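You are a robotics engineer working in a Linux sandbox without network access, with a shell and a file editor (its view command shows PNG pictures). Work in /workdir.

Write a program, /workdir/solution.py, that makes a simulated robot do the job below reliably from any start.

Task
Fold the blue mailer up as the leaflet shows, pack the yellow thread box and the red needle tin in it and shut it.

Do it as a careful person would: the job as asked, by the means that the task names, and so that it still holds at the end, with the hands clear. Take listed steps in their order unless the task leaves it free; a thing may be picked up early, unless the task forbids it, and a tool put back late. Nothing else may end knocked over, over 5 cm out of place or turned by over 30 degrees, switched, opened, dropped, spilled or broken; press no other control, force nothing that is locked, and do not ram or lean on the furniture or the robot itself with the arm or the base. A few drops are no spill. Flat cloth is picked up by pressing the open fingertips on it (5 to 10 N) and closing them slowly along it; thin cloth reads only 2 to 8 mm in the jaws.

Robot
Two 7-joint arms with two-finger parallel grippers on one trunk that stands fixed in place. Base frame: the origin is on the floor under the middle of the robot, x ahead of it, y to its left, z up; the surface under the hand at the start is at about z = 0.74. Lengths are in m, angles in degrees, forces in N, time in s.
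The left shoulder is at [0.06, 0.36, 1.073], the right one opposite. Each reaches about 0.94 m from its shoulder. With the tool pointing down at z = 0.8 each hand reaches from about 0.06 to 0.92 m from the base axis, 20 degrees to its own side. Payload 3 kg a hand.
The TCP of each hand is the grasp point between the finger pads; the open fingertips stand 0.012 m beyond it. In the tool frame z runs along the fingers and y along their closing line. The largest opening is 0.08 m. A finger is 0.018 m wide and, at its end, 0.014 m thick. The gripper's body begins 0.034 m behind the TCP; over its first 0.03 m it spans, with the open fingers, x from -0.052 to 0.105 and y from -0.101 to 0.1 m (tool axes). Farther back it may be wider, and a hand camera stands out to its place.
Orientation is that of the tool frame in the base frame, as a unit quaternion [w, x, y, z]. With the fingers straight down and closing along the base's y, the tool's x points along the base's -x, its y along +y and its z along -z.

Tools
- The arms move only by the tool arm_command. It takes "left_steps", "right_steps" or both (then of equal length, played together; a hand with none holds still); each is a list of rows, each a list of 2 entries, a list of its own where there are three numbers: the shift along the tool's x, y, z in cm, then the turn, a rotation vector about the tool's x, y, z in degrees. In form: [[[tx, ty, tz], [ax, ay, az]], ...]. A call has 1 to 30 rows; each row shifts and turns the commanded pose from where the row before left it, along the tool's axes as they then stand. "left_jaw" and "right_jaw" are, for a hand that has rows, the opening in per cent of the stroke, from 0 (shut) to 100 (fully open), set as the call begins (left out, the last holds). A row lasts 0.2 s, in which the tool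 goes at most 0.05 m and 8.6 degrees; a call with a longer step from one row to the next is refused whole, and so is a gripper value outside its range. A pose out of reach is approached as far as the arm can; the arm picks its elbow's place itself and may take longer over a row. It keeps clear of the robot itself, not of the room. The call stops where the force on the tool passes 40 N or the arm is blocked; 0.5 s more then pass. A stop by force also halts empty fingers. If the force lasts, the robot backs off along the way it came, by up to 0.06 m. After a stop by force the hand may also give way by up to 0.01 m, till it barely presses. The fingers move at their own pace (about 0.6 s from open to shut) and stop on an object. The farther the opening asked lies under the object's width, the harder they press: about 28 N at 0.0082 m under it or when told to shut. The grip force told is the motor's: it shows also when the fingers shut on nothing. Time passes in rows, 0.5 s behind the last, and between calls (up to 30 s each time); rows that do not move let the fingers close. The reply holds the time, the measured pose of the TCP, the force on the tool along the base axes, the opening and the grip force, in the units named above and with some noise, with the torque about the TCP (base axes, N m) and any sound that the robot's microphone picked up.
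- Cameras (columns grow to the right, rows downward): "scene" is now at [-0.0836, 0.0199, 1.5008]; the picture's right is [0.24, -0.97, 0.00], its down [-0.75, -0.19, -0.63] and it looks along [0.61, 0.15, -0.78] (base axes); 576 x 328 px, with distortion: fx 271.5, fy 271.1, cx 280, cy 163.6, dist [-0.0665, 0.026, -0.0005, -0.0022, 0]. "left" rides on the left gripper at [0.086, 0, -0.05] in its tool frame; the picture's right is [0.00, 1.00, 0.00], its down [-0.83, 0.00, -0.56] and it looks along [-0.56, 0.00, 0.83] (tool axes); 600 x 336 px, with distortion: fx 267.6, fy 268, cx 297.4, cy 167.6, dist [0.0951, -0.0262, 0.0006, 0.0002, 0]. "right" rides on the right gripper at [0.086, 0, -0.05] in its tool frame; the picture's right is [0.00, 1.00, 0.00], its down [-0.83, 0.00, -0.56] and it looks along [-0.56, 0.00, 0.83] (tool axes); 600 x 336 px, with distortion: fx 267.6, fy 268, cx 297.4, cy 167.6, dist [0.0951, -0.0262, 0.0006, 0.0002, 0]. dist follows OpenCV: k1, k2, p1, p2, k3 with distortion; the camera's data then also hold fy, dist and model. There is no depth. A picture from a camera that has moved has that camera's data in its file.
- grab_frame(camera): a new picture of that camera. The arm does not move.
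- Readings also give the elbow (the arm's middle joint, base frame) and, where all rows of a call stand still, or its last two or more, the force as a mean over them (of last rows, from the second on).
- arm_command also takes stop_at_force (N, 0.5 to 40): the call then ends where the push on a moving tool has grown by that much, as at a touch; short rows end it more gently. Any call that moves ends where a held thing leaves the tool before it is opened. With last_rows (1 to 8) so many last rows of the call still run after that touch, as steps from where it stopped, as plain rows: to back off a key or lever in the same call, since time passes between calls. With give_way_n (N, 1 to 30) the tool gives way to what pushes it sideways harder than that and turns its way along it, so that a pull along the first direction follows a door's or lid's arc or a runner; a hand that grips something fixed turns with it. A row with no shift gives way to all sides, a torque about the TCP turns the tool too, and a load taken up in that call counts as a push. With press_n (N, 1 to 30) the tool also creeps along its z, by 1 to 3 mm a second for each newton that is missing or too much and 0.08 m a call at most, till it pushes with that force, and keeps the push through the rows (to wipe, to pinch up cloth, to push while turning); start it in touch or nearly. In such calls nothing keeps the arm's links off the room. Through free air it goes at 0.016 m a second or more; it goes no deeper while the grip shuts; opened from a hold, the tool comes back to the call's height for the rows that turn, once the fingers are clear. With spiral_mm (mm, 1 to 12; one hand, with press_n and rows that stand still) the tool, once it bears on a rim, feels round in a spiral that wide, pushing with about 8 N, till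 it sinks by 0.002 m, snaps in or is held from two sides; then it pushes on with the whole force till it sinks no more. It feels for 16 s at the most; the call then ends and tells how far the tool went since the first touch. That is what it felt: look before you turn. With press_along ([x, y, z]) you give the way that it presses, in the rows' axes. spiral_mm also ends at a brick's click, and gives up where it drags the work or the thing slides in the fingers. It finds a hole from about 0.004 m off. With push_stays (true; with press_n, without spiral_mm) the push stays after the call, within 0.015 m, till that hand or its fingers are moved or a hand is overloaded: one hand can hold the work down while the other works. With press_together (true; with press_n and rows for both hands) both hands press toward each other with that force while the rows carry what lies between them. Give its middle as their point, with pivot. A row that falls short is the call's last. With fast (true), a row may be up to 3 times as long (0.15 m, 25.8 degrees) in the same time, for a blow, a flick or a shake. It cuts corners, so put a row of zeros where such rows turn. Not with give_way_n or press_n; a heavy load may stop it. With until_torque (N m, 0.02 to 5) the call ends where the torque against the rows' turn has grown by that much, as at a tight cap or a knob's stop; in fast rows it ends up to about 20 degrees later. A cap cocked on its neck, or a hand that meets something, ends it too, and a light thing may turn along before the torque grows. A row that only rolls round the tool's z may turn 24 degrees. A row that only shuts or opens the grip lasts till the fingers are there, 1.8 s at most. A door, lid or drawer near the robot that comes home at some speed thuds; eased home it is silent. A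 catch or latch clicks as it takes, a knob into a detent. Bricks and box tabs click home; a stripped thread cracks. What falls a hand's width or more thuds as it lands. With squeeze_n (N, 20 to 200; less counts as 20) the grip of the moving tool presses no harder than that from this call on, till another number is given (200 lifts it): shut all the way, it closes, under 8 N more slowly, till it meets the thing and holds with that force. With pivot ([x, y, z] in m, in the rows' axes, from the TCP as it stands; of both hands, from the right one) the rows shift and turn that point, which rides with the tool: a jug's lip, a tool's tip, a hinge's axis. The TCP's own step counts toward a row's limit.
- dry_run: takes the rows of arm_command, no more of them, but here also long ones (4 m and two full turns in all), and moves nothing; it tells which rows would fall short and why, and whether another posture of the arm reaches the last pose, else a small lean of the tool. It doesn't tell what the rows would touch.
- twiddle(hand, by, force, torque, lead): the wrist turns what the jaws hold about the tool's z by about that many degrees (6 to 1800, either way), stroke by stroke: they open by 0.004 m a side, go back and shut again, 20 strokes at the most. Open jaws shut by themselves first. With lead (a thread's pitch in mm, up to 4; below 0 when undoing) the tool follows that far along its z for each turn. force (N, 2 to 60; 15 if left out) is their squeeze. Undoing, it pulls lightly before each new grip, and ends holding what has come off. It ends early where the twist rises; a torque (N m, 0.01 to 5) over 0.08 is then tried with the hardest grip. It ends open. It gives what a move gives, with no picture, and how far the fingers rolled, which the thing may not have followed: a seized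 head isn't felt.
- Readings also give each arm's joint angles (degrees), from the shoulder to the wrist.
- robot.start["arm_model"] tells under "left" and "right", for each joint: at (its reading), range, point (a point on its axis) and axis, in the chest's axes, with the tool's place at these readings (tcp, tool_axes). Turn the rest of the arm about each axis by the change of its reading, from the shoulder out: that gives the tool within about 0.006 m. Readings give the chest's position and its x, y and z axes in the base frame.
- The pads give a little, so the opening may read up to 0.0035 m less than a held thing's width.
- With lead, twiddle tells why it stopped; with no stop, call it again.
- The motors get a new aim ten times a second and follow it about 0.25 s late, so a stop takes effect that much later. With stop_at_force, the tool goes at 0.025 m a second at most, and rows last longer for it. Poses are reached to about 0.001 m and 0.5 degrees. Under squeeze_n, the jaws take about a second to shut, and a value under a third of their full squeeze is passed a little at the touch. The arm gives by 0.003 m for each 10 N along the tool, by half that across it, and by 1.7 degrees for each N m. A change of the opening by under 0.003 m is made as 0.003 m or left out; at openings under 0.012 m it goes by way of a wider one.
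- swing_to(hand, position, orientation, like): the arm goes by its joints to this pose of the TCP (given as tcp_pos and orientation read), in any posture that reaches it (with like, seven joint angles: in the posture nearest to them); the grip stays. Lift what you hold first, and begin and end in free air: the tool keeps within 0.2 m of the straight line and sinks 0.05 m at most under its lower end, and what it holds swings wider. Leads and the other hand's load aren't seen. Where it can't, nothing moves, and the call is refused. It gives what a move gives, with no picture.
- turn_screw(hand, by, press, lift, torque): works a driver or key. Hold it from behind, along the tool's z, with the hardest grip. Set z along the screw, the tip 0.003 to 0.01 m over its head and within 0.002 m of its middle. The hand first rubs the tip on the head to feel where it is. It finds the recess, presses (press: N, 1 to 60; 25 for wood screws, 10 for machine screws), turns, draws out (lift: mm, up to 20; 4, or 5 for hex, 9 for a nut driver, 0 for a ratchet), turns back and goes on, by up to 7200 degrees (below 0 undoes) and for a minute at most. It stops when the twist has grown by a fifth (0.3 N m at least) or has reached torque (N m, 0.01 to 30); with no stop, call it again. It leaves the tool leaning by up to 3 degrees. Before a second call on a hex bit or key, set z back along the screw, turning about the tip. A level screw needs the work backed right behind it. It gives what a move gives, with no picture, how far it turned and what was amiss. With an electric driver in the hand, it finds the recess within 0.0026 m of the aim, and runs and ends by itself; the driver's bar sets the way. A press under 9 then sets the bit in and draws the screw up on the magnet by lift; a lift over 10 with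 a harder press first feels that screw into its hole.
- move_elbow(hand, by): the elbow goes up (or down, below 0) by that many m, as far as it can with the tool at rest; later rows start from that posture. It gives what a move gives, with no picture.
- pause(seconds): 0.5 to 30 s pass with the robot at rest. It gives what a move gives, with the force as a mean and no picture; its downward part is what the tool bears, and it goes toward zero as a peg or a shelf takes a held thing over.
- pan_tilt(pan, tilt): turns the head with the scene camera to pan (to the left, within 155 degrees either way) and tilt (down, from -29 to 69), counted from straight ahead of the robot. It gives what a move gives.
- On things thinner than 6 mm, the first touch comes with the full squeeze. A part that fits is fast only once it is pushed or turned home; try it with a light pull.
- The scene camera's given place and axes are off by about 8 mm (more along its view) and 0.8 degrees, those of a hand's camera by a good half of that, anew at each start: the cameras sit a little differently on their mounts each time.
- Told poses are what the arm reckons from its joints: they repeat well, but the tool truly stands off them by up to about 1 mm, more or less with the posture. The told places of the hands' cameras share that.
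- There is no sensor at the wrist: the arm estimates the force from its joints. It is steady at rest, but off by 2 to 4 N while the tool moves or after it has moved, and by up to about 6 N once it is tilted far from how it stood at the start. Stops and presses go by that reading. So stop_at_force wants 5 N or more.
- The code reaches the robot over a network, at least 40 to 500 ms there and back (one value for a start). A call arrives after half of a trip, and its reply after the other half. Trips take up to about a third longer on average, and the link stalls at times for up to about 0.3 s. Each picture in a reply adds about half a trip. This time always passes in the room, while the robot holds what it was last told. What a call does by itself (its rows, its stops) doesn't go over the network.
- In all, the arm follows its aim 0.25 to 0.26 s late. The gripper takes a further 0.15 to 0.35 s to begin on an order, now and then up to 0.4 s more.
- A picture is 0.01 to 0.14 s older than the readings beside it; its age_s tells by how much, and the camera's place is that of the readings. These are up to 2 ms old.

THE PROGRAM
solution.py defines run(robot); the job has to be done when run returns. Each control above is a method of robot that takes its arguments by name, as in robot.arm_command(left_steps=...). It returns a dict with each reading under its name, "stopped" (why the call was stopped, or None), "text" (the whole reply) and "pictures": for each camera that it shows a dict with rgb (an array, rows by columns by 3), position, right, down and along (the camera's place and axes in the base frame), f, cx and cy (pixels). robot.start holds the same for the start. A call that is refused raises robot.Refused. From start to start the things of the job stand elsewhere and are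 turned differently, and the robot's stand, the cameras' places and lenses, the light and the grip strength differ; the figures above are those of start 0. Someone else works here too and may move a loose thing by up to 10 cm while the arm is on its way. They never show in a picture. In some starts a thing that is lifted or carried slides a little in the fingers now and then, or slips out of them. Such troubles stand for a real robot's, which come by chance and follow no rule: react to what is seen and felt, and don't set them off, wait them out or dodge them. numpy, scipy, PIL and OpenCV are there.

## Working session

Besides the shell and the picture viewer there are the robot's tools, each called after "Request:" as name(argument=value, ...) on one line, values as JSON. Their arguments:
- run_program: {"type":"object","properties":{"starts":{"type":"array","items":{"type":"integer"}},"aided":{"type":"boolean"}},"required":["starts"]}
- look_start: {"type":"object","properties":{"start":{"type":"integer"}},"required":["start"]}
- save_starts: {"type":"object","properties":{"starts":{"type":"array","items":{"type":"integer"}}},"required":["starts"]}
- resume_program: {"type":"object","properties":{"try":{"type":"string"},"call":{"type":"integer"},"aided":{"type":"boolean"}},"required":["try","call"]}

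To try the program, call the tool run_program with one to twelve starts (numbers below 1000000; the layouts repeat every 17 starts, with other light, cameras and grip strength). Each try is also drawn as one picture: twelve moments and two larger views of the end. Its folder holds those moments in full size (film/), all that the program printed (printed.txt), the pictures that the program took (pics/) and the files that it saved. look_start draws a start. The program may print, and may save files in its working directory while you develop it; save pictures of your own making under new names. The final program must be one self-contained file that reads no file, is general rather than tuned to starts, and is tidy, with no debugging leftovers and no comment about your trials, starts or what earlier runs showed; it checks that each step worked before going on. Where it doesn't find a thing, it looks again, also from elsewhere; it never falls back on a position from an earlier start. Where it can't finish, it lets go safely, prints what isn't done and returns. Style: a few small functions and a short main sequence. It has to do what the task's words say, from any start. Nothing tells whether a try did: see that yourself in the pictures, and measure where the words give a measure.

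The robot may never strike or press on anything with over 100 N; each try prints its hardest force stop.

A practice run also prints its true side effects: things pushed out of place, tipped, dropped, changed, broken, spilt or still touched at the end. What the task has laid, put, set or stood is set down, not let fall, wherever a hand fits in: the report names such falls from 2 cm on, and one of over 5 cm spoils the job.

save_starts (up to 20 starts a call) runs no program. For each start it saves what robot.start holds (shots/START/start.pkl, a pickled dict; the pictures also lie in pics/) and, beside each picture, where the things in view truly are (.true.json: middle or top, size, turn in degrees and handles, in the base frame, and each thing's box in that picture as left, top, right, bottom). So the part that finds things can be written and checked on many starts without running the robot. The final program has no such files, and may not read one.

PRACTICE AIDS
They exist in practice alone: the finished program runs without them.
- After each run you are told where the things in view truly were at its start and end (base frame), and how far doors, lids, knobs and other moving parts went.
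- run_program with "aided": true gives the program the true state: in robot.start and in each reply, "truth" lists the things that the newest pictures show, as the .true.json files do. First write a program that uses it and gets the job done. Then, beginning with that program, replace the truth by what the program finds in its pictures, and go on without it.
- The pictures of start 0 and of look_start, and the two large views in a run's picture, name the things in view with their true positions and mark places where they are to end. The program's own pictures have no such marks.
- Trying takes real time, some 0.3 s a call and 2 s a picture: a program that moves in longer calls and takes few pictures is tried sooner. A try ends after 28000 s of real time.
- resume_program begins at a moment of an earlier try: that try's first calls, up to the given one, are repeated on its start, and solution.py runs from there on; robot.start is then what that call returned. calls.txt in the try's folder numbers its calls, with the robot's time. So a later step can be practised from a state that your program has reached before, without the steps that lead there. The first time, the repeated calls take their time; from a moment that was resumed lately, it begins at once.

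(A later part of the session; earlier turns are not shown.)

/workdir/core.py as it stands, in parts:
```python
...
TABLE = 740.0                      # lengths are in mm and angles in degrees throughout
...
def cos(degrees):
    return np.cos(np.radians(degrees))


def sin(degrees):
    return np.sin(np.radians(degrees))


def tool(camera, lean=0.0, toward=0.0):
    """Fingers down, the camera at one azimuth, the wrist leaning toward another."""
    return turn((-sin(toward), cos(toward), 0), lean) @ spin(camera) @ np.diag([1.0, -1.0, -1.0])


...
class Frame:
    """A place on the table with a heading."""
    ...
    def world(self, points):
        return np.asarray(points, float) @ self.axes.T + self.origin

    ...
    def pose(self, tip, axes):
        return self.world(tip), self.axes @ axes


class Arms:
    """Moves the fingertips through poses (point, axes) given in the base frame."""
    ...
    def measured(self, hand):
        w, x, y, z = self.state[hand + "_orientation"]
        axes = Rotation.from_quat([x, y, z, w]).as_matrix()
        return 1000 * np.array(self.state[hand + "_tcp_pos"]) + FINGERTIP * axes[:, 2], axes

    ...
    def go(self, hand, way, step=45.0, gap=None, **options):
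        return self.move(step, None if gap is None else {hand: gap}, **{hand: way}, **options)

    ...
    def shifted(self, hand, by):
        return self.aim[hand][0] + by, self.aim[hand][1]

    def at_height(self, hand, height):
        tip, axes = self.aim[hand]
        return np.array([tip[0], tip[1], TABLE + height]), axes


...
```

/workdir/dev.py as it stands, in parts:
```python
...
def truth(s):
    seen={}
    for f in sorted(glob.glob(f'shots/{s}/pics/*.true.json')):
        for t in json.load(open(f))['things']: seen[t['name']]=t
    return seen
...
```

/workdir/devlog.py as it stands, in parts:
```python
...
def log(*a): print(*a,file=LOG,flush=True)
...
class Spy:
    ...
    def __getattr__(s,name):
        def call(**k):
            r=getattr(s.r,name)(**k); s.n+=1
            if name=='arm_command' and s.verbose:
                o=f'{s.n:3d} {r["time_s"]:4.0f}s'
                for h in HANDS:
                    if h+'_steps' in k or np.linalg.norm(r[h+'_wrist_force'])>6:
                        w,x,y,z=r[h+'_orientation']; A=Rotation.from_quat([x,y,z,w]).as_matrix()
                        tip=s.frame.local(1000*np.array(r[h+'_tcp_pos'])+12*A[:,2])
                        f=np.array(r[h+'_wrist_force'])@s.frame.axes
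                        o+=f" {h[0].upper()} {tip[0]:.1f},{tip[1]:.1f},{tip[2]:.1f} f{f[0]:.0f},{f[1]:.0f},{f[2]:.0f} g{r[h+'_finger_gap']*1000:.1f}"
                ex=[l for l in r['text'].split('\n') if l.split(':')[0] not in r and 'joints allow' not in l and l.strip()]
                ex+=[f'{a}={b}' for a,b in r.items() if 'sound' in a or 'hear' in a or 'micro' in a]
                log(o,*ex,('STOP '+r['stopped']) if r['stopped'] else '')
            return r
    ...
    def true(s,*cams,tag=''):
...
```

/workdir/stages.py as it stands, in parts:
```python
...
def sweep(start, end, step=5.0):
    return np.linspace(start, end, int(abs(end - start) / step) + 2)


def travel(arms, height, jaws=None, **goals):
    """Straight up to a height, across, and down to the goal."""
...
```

```bash
cd /workdir; cat $(ls -d runs/* | tail -1)/log.txt
```

```text
  1 TRUE begin [ 592. -159.    1.] dyaw -5 tilt 0 F=114 fe+=-6
  4 TRUE off [1.  0.1 1. ] dyaw 0 tilt 0 F=68
  9 TRUE pushed 0 [ 4.9  1.9 -1.5] [ 0.1 -1.   3. ] dyaw 0 tilt 1 F=118
 11 TRUE off [ 0.1 -1.   2. ] dyaw 0 tilt 0 F=68
 13 TRUE pushed 0 [ 4.4  0.6 -0.3] [ 0.1 -1.   2. ] dyaw 0 tilt 0 F=118
 15 TRUE off [ 1.1 -0.9  2. ] dyaw 0 tilt 0 F=68
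 17 TRUE pushed 0 [5.6 1.5 0.7] [ 1.2 -1.9  4. ] dyaw -1 tilt 2 F=132 B=2
 19 TRUE off [ 1.2 -1.9  2. ] dyaw -1 tilt 0 F=72
 21 TRUE pushed 0 [5.  2.2 1.4] [ 1.2 -1.9  3. ] dyaw -1 tilt 1 F=131
 23 TRUE off [ 1.2 -1.9  2. ] dyaw -1 tilt 0 F=73
 25 TRUE pushed 15 [5.6 2.1 0.1] [ 1.2 -1.9  4. ] dyaw -1 tilt 2 F=132 B=2
 28 TRUE off [ 1.3 -2.9  2. ] dyaw -1 tilt 0 F=78
 30 TRUE pushed 0 [7.4 2.3 2. ] [ 1.3 -2.9  4. ] dyaw -1 tilt 3 F=136 B=2 fe-=-2 fe+=-2
 32 TRUE off [ 1.3 -2.9  2. ] dyaw -1 tilt 0 F=79
 34 TRUE pushed 0 [7.4 2.4 2.2] [ 1.3 -2.9  4. ] dyaw -1 tilt 3 F=136 B=3 fe-=-2 fe+=-2
 36 TRUE off [ 1.3 -2.9  2. ] dyaw -1 tilt 0 F=80
 38 TRUE pushed 10 [8.4 2.1 0.7] [ 1.3 -2.9  5. ] dyaw -1 tilt 3 F=137 B=3 fe-=-2 fe+=-2
 41 TRUE off [ 1.3 -2.9  2. ] dyaw -1 tilt 0 F=82
 43 TRUE pushed 0 [14.5  0.3  4.1] [ 0.3 -4.   4. ] dyaw -1 tilt 2 F=139 B=2 fe-=-4 fe+=-4
 45 TRUE off [ 0.3 -4.   2. ] dyaw -2 tilt 0 F=82
 47 TRUE pushed 0 [12.1  1.1  2.7] [-0.6 -5.1  4. ] dyaw -2 tilt 2 F=139 B=2 fe-=-4 fe+=-4
 49 TRUE off [-0.6 -5.1  2. ] dyaw -2 tilt 0 F=82
 51 TRUE pushed 10 [10.7  0.9  2.7] [-0.6 -5.1  3. ] dyaw -2 tilt 2 F=138 B=2 fe-=-3 fe+=-3
 54 TRUE off [-0.6 -5.1  2. ] dyaw -2 tilt 0 F=83
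 56 TRUE pushed 25 [11.9  3.2  2.7] [-0.5 -6.1  3. ] dyaw -2 tilt 2 F=138 B=2 fe-=-3 fe+=-3
 59 TRUE off [-0.5 -6.1  2. ] dyaw -2 tilt 0 F=84
 61 TRUE  [-0.5 -6.1  2. ] dyaw -2 tilt 0 F=84
```

```bash
cd /workdir
cat > exp.py <<'EOF'

def hold_down(arms, hand, box, u, v, axes, height=120, force=18):
    travel(arms, height, {hand: 80}, **{hand: box.pose((u, v, 12), axes)})
    arms.go(hand, [arms.aim[hand]] * 6, press_n=force, push_stays=True, press_along=(np.array([0, 0, -1.]) @ arms.aim[hand][1]).tolist())

def run(robot):
    robot = Spy(robot); arms = Arms(robot)
    box = robot.true('scene', tag='begin'); robot.frame = box
    goal = Frame(670, box.y - 10, 8)
    travel(arms, 320, left=((620, 300, 1060), tool(135)))
    axes = tool(180)
    travel(arms, 200, {"right": 80}, right=box.pose((0, 0, 8), axes))
    arms.go("right", [arms.aim['right']] * 3 + [goal.pose((0, 0, 8), axes)], step=6, press_n=7)
    arms.aim['right'] = arms.measured('right')
    arms.go("right", [arms.at_height('right', 30)], step=15)
    robot.frame = goal
    box = robot.true(tag='slid'); robot.frame = box
    hold_down(arms, 'left', box, 0, 205, tool(90, 18, 90))
    v = -20
    def at(u, z, lean):
        axes = tool(180, lean, 180)
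        return box.pose(np.array([u, v, z]) + 9 * axes[:, 0], axes)
    travel(arms, 120, {"right": 0}, right=at(-312, 6, 0))
    arms.go("right", [at(-312, -.3, 0)], step=2)
    arms.go("right", [at(-298.5, -.3, 0)], step=3)
    def curl(s):
        a = np.cumsum([15 * s, 20 * s, 7.6 * s]); l = np.array([63.1, 119.4, 56])
        return -61.5 - l @ cos(a) + 1.5 + 3 * s, l @ sin(a) - 3 * s
    for part in (sweep(0, .5, .05), sweep(.5, 1, .1), sweep(1, 1.5, .1)):
        arms.go("right", [at(*curl(s), np.interp(s, (.4, 1.5), (0, 30))) for s in part], step=14); robot.true()
    for p in ((-170, 155, 40), (-125, 125, 40), (-90, 85, 40), (-63, 53, 40)):
        arms.go("right", [at(*p)], step=12); robot.true()
    way = [at(-61.5 - 53 * cos(a) - 1.5 * sin(a), 1.5 + 53 * sin(a) - 1.5 * cos(a), np.interp(a, (90, 135), (40, 15))) for a in sweep(90, 136)]
    arms.go("right", way + [way[-1]] * 10, step=10); robot.true()
    arms.go("right", way[::-2] + [at(-130, 60, 40)], step=15); robot.true()
    arms.go("right", [at(-200, 120, 30)]); robot.true()
EOF
cat core.py devlog.py stages.py exp.py > solution.py
```

```text
(no output)
```

Request:
run_program(starts=[8], aided=true)

```text
start 8: the program ran to its end; ended at 49 s after 31 calls; force stops 2, the hardest at 51 N; side effects: mend box right inner is still touched; picture: runs/015_start8/film.png
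truly, at the start (base frame, m): blue mailer middle [0.589, -0.159, 0.741], turned 85.0 degrees; yellow thread box middle [0.545, 0.286, 0.754], turned 113.0 degrees; blue mailer inside top [0.585, -0.159, 0.743], turned 85.0 degrees; red needle tin middle [0.626, 0.325, 0.753], turned 120.0 degrees; mailer leaflet middle [0.328, 0.241, 0.873], turned 93.0 degrees; blue mailer front wall middle [0.681, -0.166, 0.741], turned to 0.0 degrees (shut 90.0, open 0.0); blue mailer back wall middle [0.496, -0.152, 0.741], turned to -0.0 degrees (shut 90.0, open 0.0); blue mailer left outer wall middle [0.578, -0.289, 0.741], turned to 0.0 degrees (shut 90.0, open 0.0); blue mailer left front ear middle [0.67, -0.288, 0.741], turned to -0.0 degrees (shut 90.0, open 0.0); blue mailer right outer wall middle [0.599, -0.029, 0.741], turned to 0.0 degrees (shut 90.0, open 0.0); blue mailer left wall top middle [0.576, -0.323, 0.741], turned to 0.0 degrees (shut 90.0, open 0.0); blue mailer left back ear middle [0.488, -0.274, 0.741], turned to 0.0 degrees (shut 90.0, open 0.0); posting tray middle [0.586, 0.305, 0.746], turned 116.0 degrees; blue mailer right front ear middle [0.69, -0.044, 0.741], turned to -0.0 degrees (shut 90.0, open 0.0); blue mailer right back ear middle [0.507, -0.03, 0.741], turned to 0.0 degrees (shut 90.0, open 0.0); blue mailer right wall top middle [0.602, 0.005, 0.741], turned to 0.0 degrees (shut 90.0, open 0.0)
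truly, at the end (base frame, m): blue mailer middle [0.641, -0.164, 0.742], turned 89.0 degrees; yellow thread box middle [0.545, 0.286, 0.754], turned 113.0 degrees; blue mailer inside top [0.637, -0.164, 0.743], turned 89.0 degrees; red needle tin middle [0.626, 0.325, 0.753], turned 120.0 degrees; blue mailer right inner wall middle [0.646, 0.035, 0.741], turned to 0.0 degrees (shut 90.0, open 0.0); blue mailer right wall top middle [0.645, 0.0, 0.741], turned to -0.0 degrees (shut 90.0, open 0.0); blue mailer right outer wall middle [0.644, -0.034, 0.742], turned to -0.0 degrees (shut 90.0, open 0.0); blue mailer right back ear middle [0.552, -0.04, 0.742], turned to 0.0 degrees (shut 90.0, open 0.0); blue mailer lid middle [0.456, -0.16, 0.742], turned to 0.2 degrees (shut 90.0, open 0.0); blue mailer right front ear middle [0.735, -0.044, 0.742], turned to 0.0 degrees (shut 90.0, open 0.0); blue mailer tuck flap middle [0.369, -0.158, 0.742], turned to -0.0 degrees (shut 90.0, open 0.0); blue mailer left lid wing middle [0.453, -0.27, 0.742], turned to 0.0 degrees (shut 90.0, open 0.0); blue mailer back wall middle [0.548, -0.162, 0.742], turned to -0.0 degrees (shut 90.0, open 0.0); blue mailer right lid wing middle [0.458, -0.049, 0.742], turned to 0.0 degrees (shut 90.0, open 0.0); blue mailer left back ear middle [0.546, -0.284, 0.742], turned to 0.0 degrees (shut 90.0, open 0.0); blue mailer front wall middle [0.734, -0.167, 0.742], turned to 0.0 degrees (shut 90.0, open 0.0)
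truly, parts that move: blue mailer front wall turns from 90 (shut) to 0 (open) degrees: 0 at the start, 0 to 0 on the way, 0 at the end; blue mailer back wall turns from 90 (shut) to 0 (open) degrees: -0 at the start, -0 to -0 on the way, -0 at the end; blue mailer left outer wall turns from 90 (shut) to 0 (open) degrees: 0 at the start, 0 to 0 on the way, 0 at the end; blue mailer left front ear turns from 90 (shut) to 0 (open) degrees: -0 at the start, -0 to -0 on the way, 0 at the end; blue mailer right outer wall turns from 90 (shut) to 0 (open) degrees: 0 at the start, 0 to 0 on the way, -0 at the end; blue mailer left wall top turns from 90 (shut) to 0 (open) degrees: 0 at the start, 0 to 0 on the way, -0 at the end; blue mailer left back ear turns from 90 (shut) to 0 (open) degrees: 0 at the start, 0 to 0 on the way, 0 at the end; blue mailer right front ear turns from 90 (shut) to 0 (open) degrees: -0 at the start, -0 to -0 on the way, 0 at the end
```

```bash
cd /workdir; cat $(ls -d runs/* | tail -1)/log.txt
```

```text
  1 TRUE begin [ 589. -159.    1.] dyaw -5 tilt 0 
  2    3s L -9.1,461.1,319.8 f-1,-1,1 g80.0 
  3    5s R 0.8,1.0,8.5 f-0,-1,-0 g80.0 
  4    9s R 81.3,-1.9,3.5 f-2,2,4 g80.0 
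  5   10s R 81.3,-2.8,26.6 f1,1,-2 g80.0 
  6 TRUE slid [-30.9  10.4   2. ] dyaw -9 tilt 0 
  7   13s L 0.6,205.6,11.7 f-0,0,2 g80.0 
  8   15s L 0.2,205.9,5.5 f-5,3,18 g80.0 
  9   18s L 0.7,205.7,5.5 f-4,1,19 g80.0 R -321.1,-19.9,3.2 f1,-0,1 g0.0 
 10   20s R -320.8,-20.8,0.5 f0,0,1 g0.0 STOP stopped in row 4 (right hand): the force on the tool passed its limit at 40 N (the readings are from after the stop); the commanded pose is now the measured one
 11   21s R -312.0,-20.1,0.6 f-0,1,1 g0.0 STOP stopped in row 5 (right hand): the force on the tool passed its limit at 51 N (the readings are from after the stop); the commanded pose is now the measured one
 12   24s R -296.2,-19.8,62.6 f2,2,0 g0.0 
 13 TRUE  [2. 0. 2.] dyaw 0 tilt 0 
 14   27s R -265.7,-19.6,116.7 f-1,1,-1 g0.0 
 15 TRUE  [2. 0. 2.] dyaw 0 tilt 0 
 16   29s R -218.7,-19.9,160.4 f-0,1,-0 g0.0 
 17 TRUE  [2. 0. 2.] dyaw 0 tilt 0 
 18   33s R -177.5,-19.6,149.2 f-0,-0,0 g0.0 
 19 TRUE  [2. 0. 2.] dyaw 0 tilt 0 
 20   35s R -131.8,-19.7,118.6 f0,1,1 g0.0 
 21 TRUE  [ 3.  -0.9  2. ] dyaw 0 tilt 0 
 22   37s R -97.8,-19.4,78.0 f1,2,-1 g0.0 
 23 TRUE  [ 3.  -0.9  2. ] dyaw 0 tilt 0 
 24   39s R -70.9,-19.4,45.7 f1,-0,0 g0.0 
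 25 TRUE  [ 3.  -0.9  2. ] dyaw 0 tilt 0 
 26   44s R -33.7,-19.0,36.6 f-1,0,0 g0.0 
 27 TRUE  [ 3.  -0.9  2. ] dyaw 0 tilt 0 
 28   47s R -137.0,-19.4,53.8 f2,0,-0 g0.0 
 29 TRUE  [ 3.  -0.9  2. ] dyaw 0 tilt 0 
 30   48s R -207.7,-20.1,114.8 f0,2,-1 g0.0 
 31 TRUE  [ 3.  -0.9  2. ] dyaw 0 tilt 0 
```

```bash
cd /workdir
cat > exp.py <<'EOF'

def hold_down(arms, hand, box, u, v, axes, height=120, force=18):
    travel(arms, height, {hand: 80}, **{hand: box.pose((u, v, 12), axes)})
    arms.go(hand, [arms.aim[hand]] * 6, press_n=force, push_stays=True, press_along=(np.array([0, 0, -1.]) @ arms.aim[hand][1]).tolist())

def touch(arms, hand, depth=9):
    arms.go(hand, [arms.shifted(hand, (0, 0, -depth))], step=1.0, stop_at_force=5)
    return arms.measured(hand)[0][2] - TABLE

def run(robot):
    robot = Spy(robot); arms = Arms(robot)
    box = robot.true('scene', tag='begin'); robot.frame = box
    goal = Frame(670, box.y - 10, 8)
    travel(arms, 320, left=((620, 300, 1060), tool(135)))
    axes = tool(180)
    travel(arms, 200, {"right": 80}, right=box.pose((0, 0, 8), axes))
    z = touch(arms, 'right')
    arms.go("right", [arms.aim['right']] * 4 + [goal.pose((0, 0, z), axes)], step=6, press_n=7)
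    arms.go("right", [arms.at_height('right', 30)], step=15)
    arms.aim['right'] = arms.measured('right')
    robot.frame = goal
    box = robot.true(tag='slid'); robot.frame = box
    hold_down(arms, 'left', box, 0, 205, tool(90, 18, 90))
    v = -20
    def at(u, z, lean):
        axes = tool(180, lean, 180)
        return box.pose(np.array([u, v, z]) + 9 * axes[:, 0], axes)
    travel(arms, 120, {"right": 0}, right=at(-308, 5, 0))
    z = touch(arms, 'right') + 1.0
    arms.go("right", [at(-308, z, 0)], step=2)
    arms.go("right", [at(-298.5, z, 0)], step=2)
    def curl(s):
        a = np.cumsum([15 * s, 20 * s, 7.6 * s]); l = np.array([63.1, 119.4, 56])
        return -61.5 - l @ cos(a) + 1.5 + 3 * s, l @ sin(a) - 3 * s + z * max(0, 1 - 3 * s)
    for part in (sweep(0, .5, .05), sweep(.5, 1, .1), sweep(1, 1.5, .1)):
        arms.go("right", [at(*curl(s), np.interp(s, (.4, 1.5), (0, 30))) for s in part], step=14); robot.true()
    for p in ((-170, 155, 40), (-125, 125, 40), (-90, 85, 40), (-63, 53, 40)):
        arms.go("right", [at(*p)], step=12); robot.true()
    way = [at(-61.5 - 53 * cos(a) - 1.5 * sin(a), 1.5 + 53 * sin(a) - 1.5 * cos(a), np.interp(a, (90, 135), (40, 15))) for a in sweep(90, 136)]
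    arms.go("right", way + [way[-1]] * 10, step=10); robot.true()
    arms.go("right", way[::-2] + [at(-130, 60, 40)], step=15); robot.true()
    arms.go("right", [at(-200, 120, 30)]); robot.true()
EOF
cat core.py devlog.py stages.py exp.py > solution.py
```

```text
(no output)
```

Request:
run_program(starts=[8], aided=true)

```text
start 8: the program ran to its end; ended at 50 s after 33 calls; force stops 2, the hardest at 44 N; side effects: mend box right inner is still touched; picture: runs/016_start8/film.png
truly, at the start (base frame, m): blue mailer middle [0.589, -0.159, 0.741], turned 85.0 degrees; yellow thread box middle [0.545, 0.286, 0.754], turned 113.0 degrees; blue mailer inside top [0.585, -0.159, 0.743], turned 85.0 degrees; red needle tin middle [0.626, 0.325, 0.753], turned 120.0 degrees; mailer leaflet middle [0.328, 0.241, 0.873], turned 93.0 degrees; blue mailer front wall middle [0.681, -0.166, 0.741], turned to 0.0 degrees (shut 90.0, open 0.0); blue mailer back wall middle [0.496, -0.152, 0.741], turned to -0.0 degrees (shut 90.0, open 0.0); blue mailer left outer wall middle [0.578, -0.289, 0.741], turned to 0.0 degrees (shut 90.0, open 0.0); blue mailer left front ear middle [0.67, -0.288, 0.741], turned to -0.0 degrees (shut 90.0, open 0.0); blue mailer right outer wall middle [0.599, -0.029, 0.741], turned to 0.0 degrees (shut 90.0, open 0.0); blue mailer left wall top middle [0.576, -0.323, 0.741], turned to 0.0 degrees (shut 90.0, open 0.0); blue mailer left back ear middle [0.488, -0.274, 0.741], turned to 0.0 degrees (shut 90.0, open 0.0); posting tray middle [0.586, 0.305, 0.746], turned 116.0 degrees; blue mailer right front ear middle [0.69, -0.044, 0.741], turned to -0.0 degrees (shut 90.0, open 0.0); blue mailer right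 back ear middle [0.507, -0.03, 0.741], turned to 0.0 degrees (shut 90.0, open 0.0); blue mailer right wall top middle [0.602, 0.005, 0.741], turned to 0.0 degrees (shut 90.0, open 0.0)
truly, at the end (base frame, m): blue mailer middle [0.605, -0.16, 0.742], turned 87.0 degrees; yellow thread box middle [0.545, 0.286, 0.754], turned 113.0 degrees; blue mailer inside top [0.601, -0.16, 0.743], turned 87.0 degrees; red needle tin middle [0.626, 0.325, 0.753], turned 120.0 degrees; blue mailer right inner wall middle [0.616, 0.039, 0.741], turned to 0.0 degrees (shut 90.0, open 0.0); blue mailer right wall top middle [0.614, 0.004, 0.741], turned to -0.0 degrees (shut 90.0, open 0.0); blue mailer right outer wall middle [0.612, -0.03, 0.742], turned to -0.0 degrees (shut 90.0, open 0.0); blue mailer lid middle [0.421, -0.149, 0.742], turned to 0.3 degrees (shut 90.0, open 0.0); blue mailer right front ear middle [0.703, -0.043, 0.742], turned to 0.0 degrees (shut 90.0, open 0.0); blue mailer right back ear middle [0.52, -0.033, 0.742], turned to 0.0 degrees (shut 90.0, open 0.0); blue mailer tuck flap middle [0.333, -0.144, 0.742], turned to -0.0 degrees (shut 90.0, open 0.0); blue mailer left lid wing middle [0.413, -0.26, 0.742], turned to 0.0 degrees (shut 90.0, open 0.0); blue mailer back wall middle [0.512, -0.155, 0.742], turned to -0.0 degrees (shut 90.0, open 0.0); blue mailer right lid wing middle [0.426, -0.039, 0.742], turned to 0.0 degrees (shut 90.0, open 0.0); blue mailer left back ear middle [0.506, -0.277, 0.742], turned to 0.0 degrees (shut 90.0, open 0.0); blue mailer front wall middle [0.697, -0.166, 0.742], turned to 0.0 degrees (shut 90.0, open 0.0)
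truly, parts that move: blue mailer front wall turns from 90 (shut) to 0 (open) degrees: 0 at the start, 0 to 0 on the way, 0 at the end; blue mailer back wall turns from 90 (shut) to 0 (open) degrees: -0 at the start, -0 to -0 on the way, -0 at the end; blue mailer left outer wall turns from 90 (shut) to 0 (open) degrees: 0 at the start, 0 to 0 on the way, 0 at the end; blue mailer left front ear turns from 90 (shut) to 0 (open) degrees: -0 at the start, -0 to -0 on the way, 0 at the end; blue mailer right outer wall turns from 90 (shut) to 0 (open) degrees: 0 at the start, 0 to 0 on the way, -0 at the end; blue mailer left wall top turns from 90 (shut) to 0 (open) degrees: 0 at the start, 0 to 0 on the way, -0 at the end; blue mailer left back ear turns from 90 (shut) to 0 (open) degrees: 0 at the start, 0 to 0 on the way, 0 at the end; blue mailer right front ear turns from 90 (shut) to 0 (open) degrees: -0 at the start, -0 to -0 on the way, 0 at the end
```

```bash
cd /workdir; cat $(ls -d runs/* | tail -1)/log.txt
```

```text
  1 TRUE begin [ 589. -159.    1.] dyaw -5 tilt 0 
  2    3s L -9.1,460.8,319.5 f-1,-0,1 g80.0 
  3    5s R 0.2,0.9,8.2 f-0,-1,-0 g80.0 
  4    7s R 0.1,0.9,3.7 f0,-0,-0 g80.0 STOP stopped in row 8 (right hand): the force on the tool changed by as much as was asked; the commanded pose now lies on the row's line, as far along as the tool got
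  5    9s R 22.0,-0.2,3.6 f-0,1,0 g80.0 STOP stopped in row 10 (right hand): the force on the tool passed its limit at 40 N (the readings are from after the stop); the commanded pose is now the measured one
  6   10s R 22.0,-0.1,29.4 f-0,0,-1 g80.0 
  7 TRUE slid [-66.1  18.4   2. ] dyaw -12 tilt 0 
  8   14s L 2.3,204.7,13.5 f-1,-0,0 g80.0 
  9   15s L 2.9,204.8,5.6 f-7,2,19 g80.0 
 10   19s L 3.2,204.6,5.6 f-6,2,16 g80.0 R -317.0,-20.1,5.5 f-1,1,0 g0.0 
 11   21s R -316.3,-20.5,0.7 f-0,-2,-1 g0.0 STOP stopped in row 9 (right hand): the force on the tool passed its limit at 44 N (the readings are from after the stop); the commanded pose is now the measured one
 12   22s R -317.5,-18.9,1.5 f-1,-0,-1 g0.0 
 13   24s R -308.3,-19.5,1.4 f-3,0,1 g0.0 
 14   27s R -296.8,-19.6,62.2 f1,1,-1 g0.0 
 15 TRUE  [3.  0.2 2. ] dyaw 1 tilt 0 
 16   29s R -266.2,-19.8,117.1 f-0,0,-2 g0.0 
 17 TRUE  [3.  0.2 2. ] dyaw 1 tilt 0 
 18   32s R -219.6,-19.8,160.1 f-0,2,-1 g0.0 
 19 TRUE  [3.  0.2 2. ] dyaw 1 tilt 0 
 20   35s R -178.0,-18.7,149.1 f0,1,0 g0.0 
 21 TRUE  [3.  0.2 2. ] dyaw 1 tilt 0 
 22   37s R -132.9,-19.2,119.0 f1,1,-0 g0.0 
 23 TRUE  [3.  0.2 2. ] dyaw 1 tilt 0 
 24   39s R -97.7,-18.6,79.0 f1,-0,0 g0.0 
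 25 TRUE  [3.  0.2 2. ] dyaw 1 tilt 0 
 26   40s R -71.3,-19.0,47.0 f-2,-0,1 g0.0 
 27 TRUE  [3.  0.2 2. ] dyaw 1 tilt 0 
 28   45s R -33.8,-18.5,36.9 f-1,1,0 g0.0 
 29 TRUE  [3.  0.2 2. ] dyaw 1 tilt 0 
 30   48s R -138.2,-19.1,54.2 f1,1,0 g0.0 
 31 TRUE  [3.  0.2 2. ] dyaw 1 tilt 0 
 32   50s R -194.5,-19.0,102.3 f2,-1,-2 g0.0 
 33 TRUE  [3.  0.2 2. ] dyaw 1 tilt 0 
```

```bash
cd /workdir; python3 - <<'EOF'
import re
s=open('devlog.py').read()
s=s.replace("""('STOP '+r['stopped']) if r['stopped'] else ''""","""('STOP '+r['stopped'].replace('the force on the tool ','').replace('(the readings are from after the stop)','').split('; the commanded')[0][11:]) if r['stopped'] else ''""")
open('devlog.py','w').write(s)
EOF
cat > exp.py <<'EOF'

def touch(arms, hand, depth=9, step=1.0):
    arms.go(hand, [arms.shifted(hand, (0, 0, -depth))], step=step, stop_at_force=5)
    return arms.measured(hand)[0][2] - TABLE

def run(robot):
    robot = Spy(robot); arms = Arms(robot)
    box = robot.true('scene', tag='begin'); robot.frame = box
    travel(arms, 320, left=((620, 300, 1060), tool(135)))
    travel(arms, 200, {"right": 0}, right=box.pose((-200, -200, 20), tool(180)))
    for lean, to in ((0, 0), (3, 0), (6, 0), (12, 0), (6, 90), (6, 45)):
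        for step in (1, 2):
            log('lean', lean, to, step)
            arms.go('right', [box.pose((-200, -200, 6), tool(180, lean, to))])
            z = touch(arms, 'right', step=step)
    for lean, to in ((0, 0), (6, 0)):
        log('plain, lean', lean, to)
        z = 0.7 + 9 * sin(lean)
        arms.go('right', [box.pose((-200, -200, 6), tool(180, lean, to))])
        arms.go('right', [box.pose((-200, -200, z + 1), tool(180, lean, to))])
        arms.go('right', [box.pose((-200, -200, z - 0.5), tool(180, lean, to))])
        arms.go('right', [box.pose((-190, -200, z - 0.5), tool(180, lean, to))], step=2)
    for i, (lean, n) in enumerate(((15, 7), (15, None), (25, 7))):
        axes = tool(180, lean, 180)
        log('slide', lean, n)
        travel(arms, 30, {"right": 80}, right=box.pose((0, 0, 11), axes))
        z = touch(arms, 'right')
        goal = Frame(box.x + (50 if i != 1 else -30), box.y - 20, box.yaw + (12 if i != 1 else -12))
        if n: arms.go("right", [arms.aim['right']] * 4 + [goal.pose((0, 0, z), axes)], step=6, press_n=n, press_along=(np.array([0, 0, -1.]) @ axes).tolist())
        else: arms.go("right", [box.pose((0, 0, z - 2.5), axes)] * 3 + [goal.pose((0, 0, z - 2.5), axes)], step=6)
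        arms.go("right", [arms.at_height('right', 30)], step=15)
        arms.aim['right'] = arms.measured('right')
        robot.frame = goal
        box = robot.true(tag='slid'); robot.frame = box
EOF
cat core.py devlog.py stages.py exp.py > solution.py
```

```text
(no output)
```

Request:
run_program(starts=[8], aided=true)

```text
start 8: the program ran to its end; ended at 74 s after 50 calls; force stops 2, the hardest at 40 N; side effects: none; picture: runs/017_start8/film.png
truly, at the start (base frame, m): blue mailer middle [0.589, -0.159, 0.741], turned 85.0 degrees; yellow thread box middle [0.545, 0.286, 0.754], turned 113.0 degrees; blue mailer inside top [0.585, -0.159, 0.743], turned 85.0 degrees; red needle tin middle [0.626, 0.325, 0.753], turned 120.0 degrees; mailer leaflet middle [0.328, 0.241, 0.873], turned 93.0 degrees; blue mailer front wall middle [0.681, -0.166, 0.741], turned to 0.0 degrees (shut 90.0, open 0.0); blue mailer back wall middle [0.496, -0.152, 0.741], turned to -0.0 degrees (shut 90.0, open 0.0); blue mailer left outer wall middle [0.578, -0.289, 0.741], turned to 0.0 degrees (shut 90.0, open 0.0); blue mailer left front ear middle [0.67, -0.288, 0.741], turned to -0.0 degrees (shut 90.0, open 0.0); blue mailer right outer wall middle [0.599, -0.029, 0.741], turned to 0.0 degrees (shut 90.0, open 0.0); blue mailer left wall top middle [0.576, -0.323, 0.741], turned to 0.0 degrees (shut 90.0, open 0.0); blue mailer left back ear middle [0.488, -0.274, 0.741], turned to 0.0 degrees (shut 90.0, open 0.0); posting tray middle [0.586, 0.305, 0.746], turned 116.0 degrees; blue mailer right front ear middle [0.69, -0.044, 0.741], turned to -0.0 degrees (shut 90.0, open 0.0); blue mailer right back ear middle [0.507, -0.03,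 0.741], turned to 0.0 degrees (shut 90.0, open 0.0); blue mailer right wall top middle [0.602, 0.005, 0.741], turned to 0.0 degrees (shut 90.0, open 0.0)
truly, at the end (base frame, m): blue mailer middle [0.636, -0.189, 0.741], turned 86.0 degrees; yellow thread box middle [0.545, 0.286, 0.754], turned 113.0 degrees; blue mailer inside top [0.632, -0.189, 0.743], turned 86.0 degrees; red needle tin middle [0.626, 0.325, 0.753], turned 120.0 degrees; blue mailer front wall middle [0.728, -0.196, 0.742], turned to 0.0 degrees (shut 90.0, open 0.0); blue mailer back wall middle [0.543, -0.182, 0.741], turned to -0.0 degrees (shut 90.0, open 0.0); blue mailer left outer wall middle [0.625, -0.319, 0.742], turned to 0.0 degrees (shut 90.0, open 0.0); blue mailer left front ear middle [0.718, -0.318, 0.742], turned to 0.0 degrees (shut 90.0, open 0.0); blue mailer right outer wall middle [0.646, -0.06, 0.742], turned to 0.0 degrees (shut 90.0, open 0.0); blue mailer right front ear middle [0.737, -0.074, 0.742], turned to 0.0 degrees (shut 90.0, open 0.0); blue mailer left back ear middle [0.535, -0.304, 0.742], turned to 0.0 degrees (shut 90.0, open 0.0); blue mailer right back ear middle [0.554, -0.06, 0.742], turned to 0.0 degrees (shut 90.0, open 0.0); blue mailer right wall top middle [0.648, -0.025, 0.742], turned to 0.0 degrees (shut 90.0, open 0.0); blue mailer left inner wall middle [0.62, -0.388, 0.742], turned to 0.0 degrees (shut 90.0, open 0.0); blue mailer lid middle [0.452, -0.175, 0.741], turned to 0.0 degrees (shut 90.0, open 0.0); blue mailer right inner wall middle [0.651, 0.009, 0.742], turned to 0.0 degrees (shut 90.0, open 0.0)
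truly, parts that move: blue mailer front wall turns from 90 (shut) to 0 (open) degrees: 0 at the start, 0 to 0 on the way, 0 at the end; blue mailer back wall turns from 90 (shut) to 0 (open) degrees: -0 at the start, -0 to -0 on the way, -0 at the end; blue mailer left outer wall turns from 90 (shut) to 0 (open) degrees: 0 at the start, 0 to 0 on the way, 0 at the end; blue mailer left front ear turns from 90 (shut) to 0 (open) degrees: -0 at the start, -0 to -0 on the way, 0 at the end; blue mailer right outer wall turns from 90 (shut) to 0 (open) degrees: 0 at the start, 0 to 0 on the way, 0 at the end; blue mailer left wall top turns from 90 (shut) to 0 (open) degrees: 0 at the start, 0 to 0 on the way, 0 at the end; blue mailer left back ear turns from 90 (shut) to 0 (open) degrees: 0 at the start, 0 to 0 on the way, 0 at the end; blue mailer right front ear turns from 90 (shut) to 0 (open) degrees: -0 at the start, -0 to -0 on the way, 0 at the end
```

```bash
cd /workdir; cat $(ls -d runs/* | tail -1)/log.txt
```

```text
  1 TRUE begin [ 589. -159.    1.] dyaw -5 tilt 0 
  2    3s L -9.1,461.1,319.8 f-1,-1,1 g80.0 
  3    7s R -200.4,-199.9,19.1 f-1,2,0 g0.0 
lean 0 0 1
  4    8s R -199.6,-199.9,6.0 f2,2,1 g0.0 
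  5   10s R -200.2,-200.2,0.7 f1,1,-1 g0.0 STOP row 9 (right hand): passed its limit at 40 N 
lean 0 0 2
  6   11s R -199.9,-200.3,5.7 f1,2,-1 g0.0 
  7   13s R -200.3,-200.5,0.5 f0,1,-1 g0.0 STOP row 5 (right hand): passed its limit at 40 N 
lean 3 0 1
  8   13s R -199.2,-200.2,6.1 f1,-1,-1 g0.0 
  9   16s R -199.6,-199.4,0.9 f-0,-0,1 g0.0 STOP row 8 (right hand): changed by as much as was asked
lean 3 0 2
 10   16s R -200.3,-200.4,6.0 f0,-0,-1 g0.0 
 11   18s R -200.7,-200.0,1.0 f-0,1,-1 g0.0 STOP row 5 (right hand): changed by as much as was asked
lean 6 0 1
 12   19s R -199.6,-200.8,5.6 f-1,1,-2 g0.0 
 13   21s R -199.5,-200.6,1.5 f-0,2,-2 g0.0 STOP row 7 (right hand): changed by as much as was asked
lean 6 0 2
 14   22s R -200.5,-199.6,5.5 f0,1,-1 g0.0 
 15   23s R -200.4,-199.5,1.4 f-0,1,-0 g0.0 STOP row 4 (right hand): changed by as much as was asked
lean 12 0 1
 16   24s R -199.7,-200.6,5.8 f2,2,-1 g0.0 
 17   26s R -199.2,-200.6,2.3 f0,2,1 g0.0 STOP row 6 (right hand): changed by as much as was asked
lean 12 0 2
 18   27s R -200.2,-199.7,6.1 f1,3,-1 g0.0 
 19   29s R -200.2,-199.7,2.4 f0,2,3 g0.0 STOP row 4 (right hand): changed by as much as was asked
lean 6 90 1
 20   30s R -200.5,-199.9,6.3 f1,1,0 g0.0 
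 21   32s R -200.4,-199.8,1.9 f0,1,-0 g0.0 STOP row 7 (right hand): changed by as much as was asked
lean 6 90 2
 22   33s R -199.8,-200.0,5.9 f-0,1,-1 g0.0 
 23   34s R -200.2,-199.6,2.1 f1,1,1 g0.0 STOP row 4 (right hand): changed by as much as was asked
lean 6 45 1
 24   35s R -199.6,-200.6,6.5 f1,1,0 g0.0 
 25   37s R -199.0,-199.8,2.5 f-0,1,0 g0.0 STOP row 7 (right hand): changed by as much as was asked
lean 6 45 2
 26   38s R -200.6,-200.2,5.8 f0,0,-1 g0.0 
 27   39s R -201.0,-200.2,2.2 f0,1,0 g0.0 STOP row 4 (right hand): changed by as much as was asked
plain, lean 0 0
 28   40s R -199.5,-200.2,6.0 f-1,0,0 g0.0 
 29   41s R -199.4,-200.3,1.8 f-1,-0,1 g0.0 
 30   42s R -199.8,-200.2,0.5 f-1,0,1 g0.0 
 31   44s R -189.4,-200.2,0.5 f-2,1,-1 g0.0 
plain, lean 6 0
 32   44s R -198.9,-200.0,6.4 f0,-0,-1 g0.0 
 33   45s R -199.0,-200.4,2.4 f-1,1,0 g0.0 
 34   46s R -199.1,-200.2,1.6 f-1,1,1 g0.0 
 35   48s R -189.8,-200.0,1.5 f-2,2,0 g0.0 
slide 15 7
 36   50s R 1.2,0.3,11.7 f-2,-0,-0 g80.0 
 37   53s R 0.9,-0.3,6.3 f-1,1,-0 g80.0 STOP row 9 (right hand): changed by as much as was asked
 38   56s R 51.0,-14.5,5.8 f-3,2,4 g80.0 
 39   57s R 52.4,-15.9,26.4 f0,-1,-2 g80.0 
 40 TRUE slid [-15.7  12.    2. ] dyaw -10 tilt 0 
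slide 15 None
 41   59s R -0.9,0.3,10.7 f0,0,1 g80.0 
 42   62s R -0.1,0.3,6.1 f-1,1,1 g80.0 STOP row 10 (right hand): changed by as much as was asked
 43   64s R -28.0,-21.1,6.2 f4,2,5 g79.8 
 44   65s R -29.1,-21.9,29.4 f-1,1,-1 g80.0 
 45 TRUE slid [ 7.8 13.5  1. ] dyaw 9 tilt 0 
slide 25 7
 46   67s R 0.2,0.4,11.2 f1,1,1 g80.0 
 47   69s R 0.1,0.8,7.4 f2,-1,2 g80.0 STOP row 8 (right hand): changed by as much as was asked
 48   73s R 51.4,-14.6,7.2 f-3,1,6 g80.0 
 49   74s R 51.6,-15.2,27.0 f-2,1,-1 g80.0 
 50 TRUE slid [-16.   10.7   1. ] dyaw -10 tilt 0 
```

```bash
cd /workdir
python3 - <<'EOF'
import dev,numpy as np,core,fake
for s in range(17):
    T=dev.truth(s); m=T['blue mailer']; b=core.Frame(m['centre'][0]*1000,m['centre'][1]*1000,m['yaw']-90)
    L=T.get('mailer leaflet'); L=(L['centre'],L['yaw']) if L else fake.LEAF[s]
    d=lambda p,h:np.linalg.norm(b.world(p)[:2]-[60,360*h])
    tr=T.get('posting tray')
    print(f"{s:2d} box {b.x:.0f},{b.y:.0f},{b.yaw:3.0f} L {L[0][0]*1000:.0f},{L[0][1]*1000:.0f},{L[1]:.0f} Rfront {d((133,-30,0),-1):.0f} Rtuck {d((-309,-20,0),-1):.0f} Lflap {d((0,205,0),1):.0f} Lbase {d((0,70,0),1):.0f}", 'tray',tr and (np.round(np.array(tr['centre'][:2])*1000),tr['yaw']))
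EOF
```

```text
 0 box 584,-115, 33 L 344,280,90 Rfront 714 Rtuck 282 Lflap 512 Lbase 640 tray (array([588., 366.]), 71.0)
 1 box 684,-203,-18 L 370,180,90 Rfront 746 Rtuck 399 Lflap 780 Lbase 814 tray (array([590., 250.]), -101.0)
 2 box 650,-157, 27 L 339,238,92 Rfront 760 Rtuck 327 Lflap 599 Lbase 720 tray (array([589., 271.]), -64.0)
 3 box 666,-219, -4 L 383,193,90 Rfront 744 Rtuck 329 Lflap 725 Lbase 795 tray (array([619., 259.]), 3.0)
 4 box 637,-314,-21 L 372,85,90 Rfront 691 Rtuck 313 Lflap 810 Lbase 856 tray (array([622., 182.]), -109.0)
 5 box 690,-123,-18 L 373,285,92 Rfront 766 Rtuck 455 Lflap 751 Lbase 773 tray (array([623., 363.]), -50.0)
 6 box 630,-211,  1 L 322,185,90 Rfront 714 Rtuck 289 Lflap 674 Lbase 758 tray (array([552., 269.]), 3.0)
 7 box 628,-319, 13 L 322,85,90 Rfront 706 Rtuck 276 Lflap 709 Lbase 823 tray (array([584., 100.]), -93.0)
 8 box 589,-159, -5 L 328,241,93 Rfront 678 Rtuck 302 Lflap 631 Lbase 699 tray (array([586., 305.]), 116.0)
 9 box 640,-213, 11 L 340,180,90 Rfront 730 Rtuck 289 Lflap 656 Lbase 759 tray (array([588., 261.]), -141.0)
10 box 637,-321, 15 L 375,81,87 Rfront 715 Rtuck 290 Lflap 713 Lbase 830 tray (array([617., 147.]), 84.0)
11 box 659,-204, -3 L 336,183,87 Rfront 740 Rtuck 327 Lflap 708 Lbase 779 tray (array([583., 259.]), 72.0)
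12 box 723,-212,-17 L 444,178,89 Rfront 786 Rtuck 423 Lflap 815 Lbase 850 tray None
13 box 687,-242,  7 L 439,125,91 Rfront 770 Rtuck 328 Lflap 722 Lbase 816 tray (array([680., 206.]), -160.0)
14 box 654,-115,  6 L 367,279,90 Rfront 765 Rtuck 347 Lflap 634 Lbase 713 tray None
15 box 602,-197,  9 L 341,179,90 Rfront 695 Rtuck 258 Lflap 621 Lbase 721 tray (array([577., 194.]), 75.0)
16 box 606,-151,-17 L 321,229,91 Rfront 679 Rtuck 372 Lflap 683 Lbase 720 tray (array([568., 270.]), -4.0)
```

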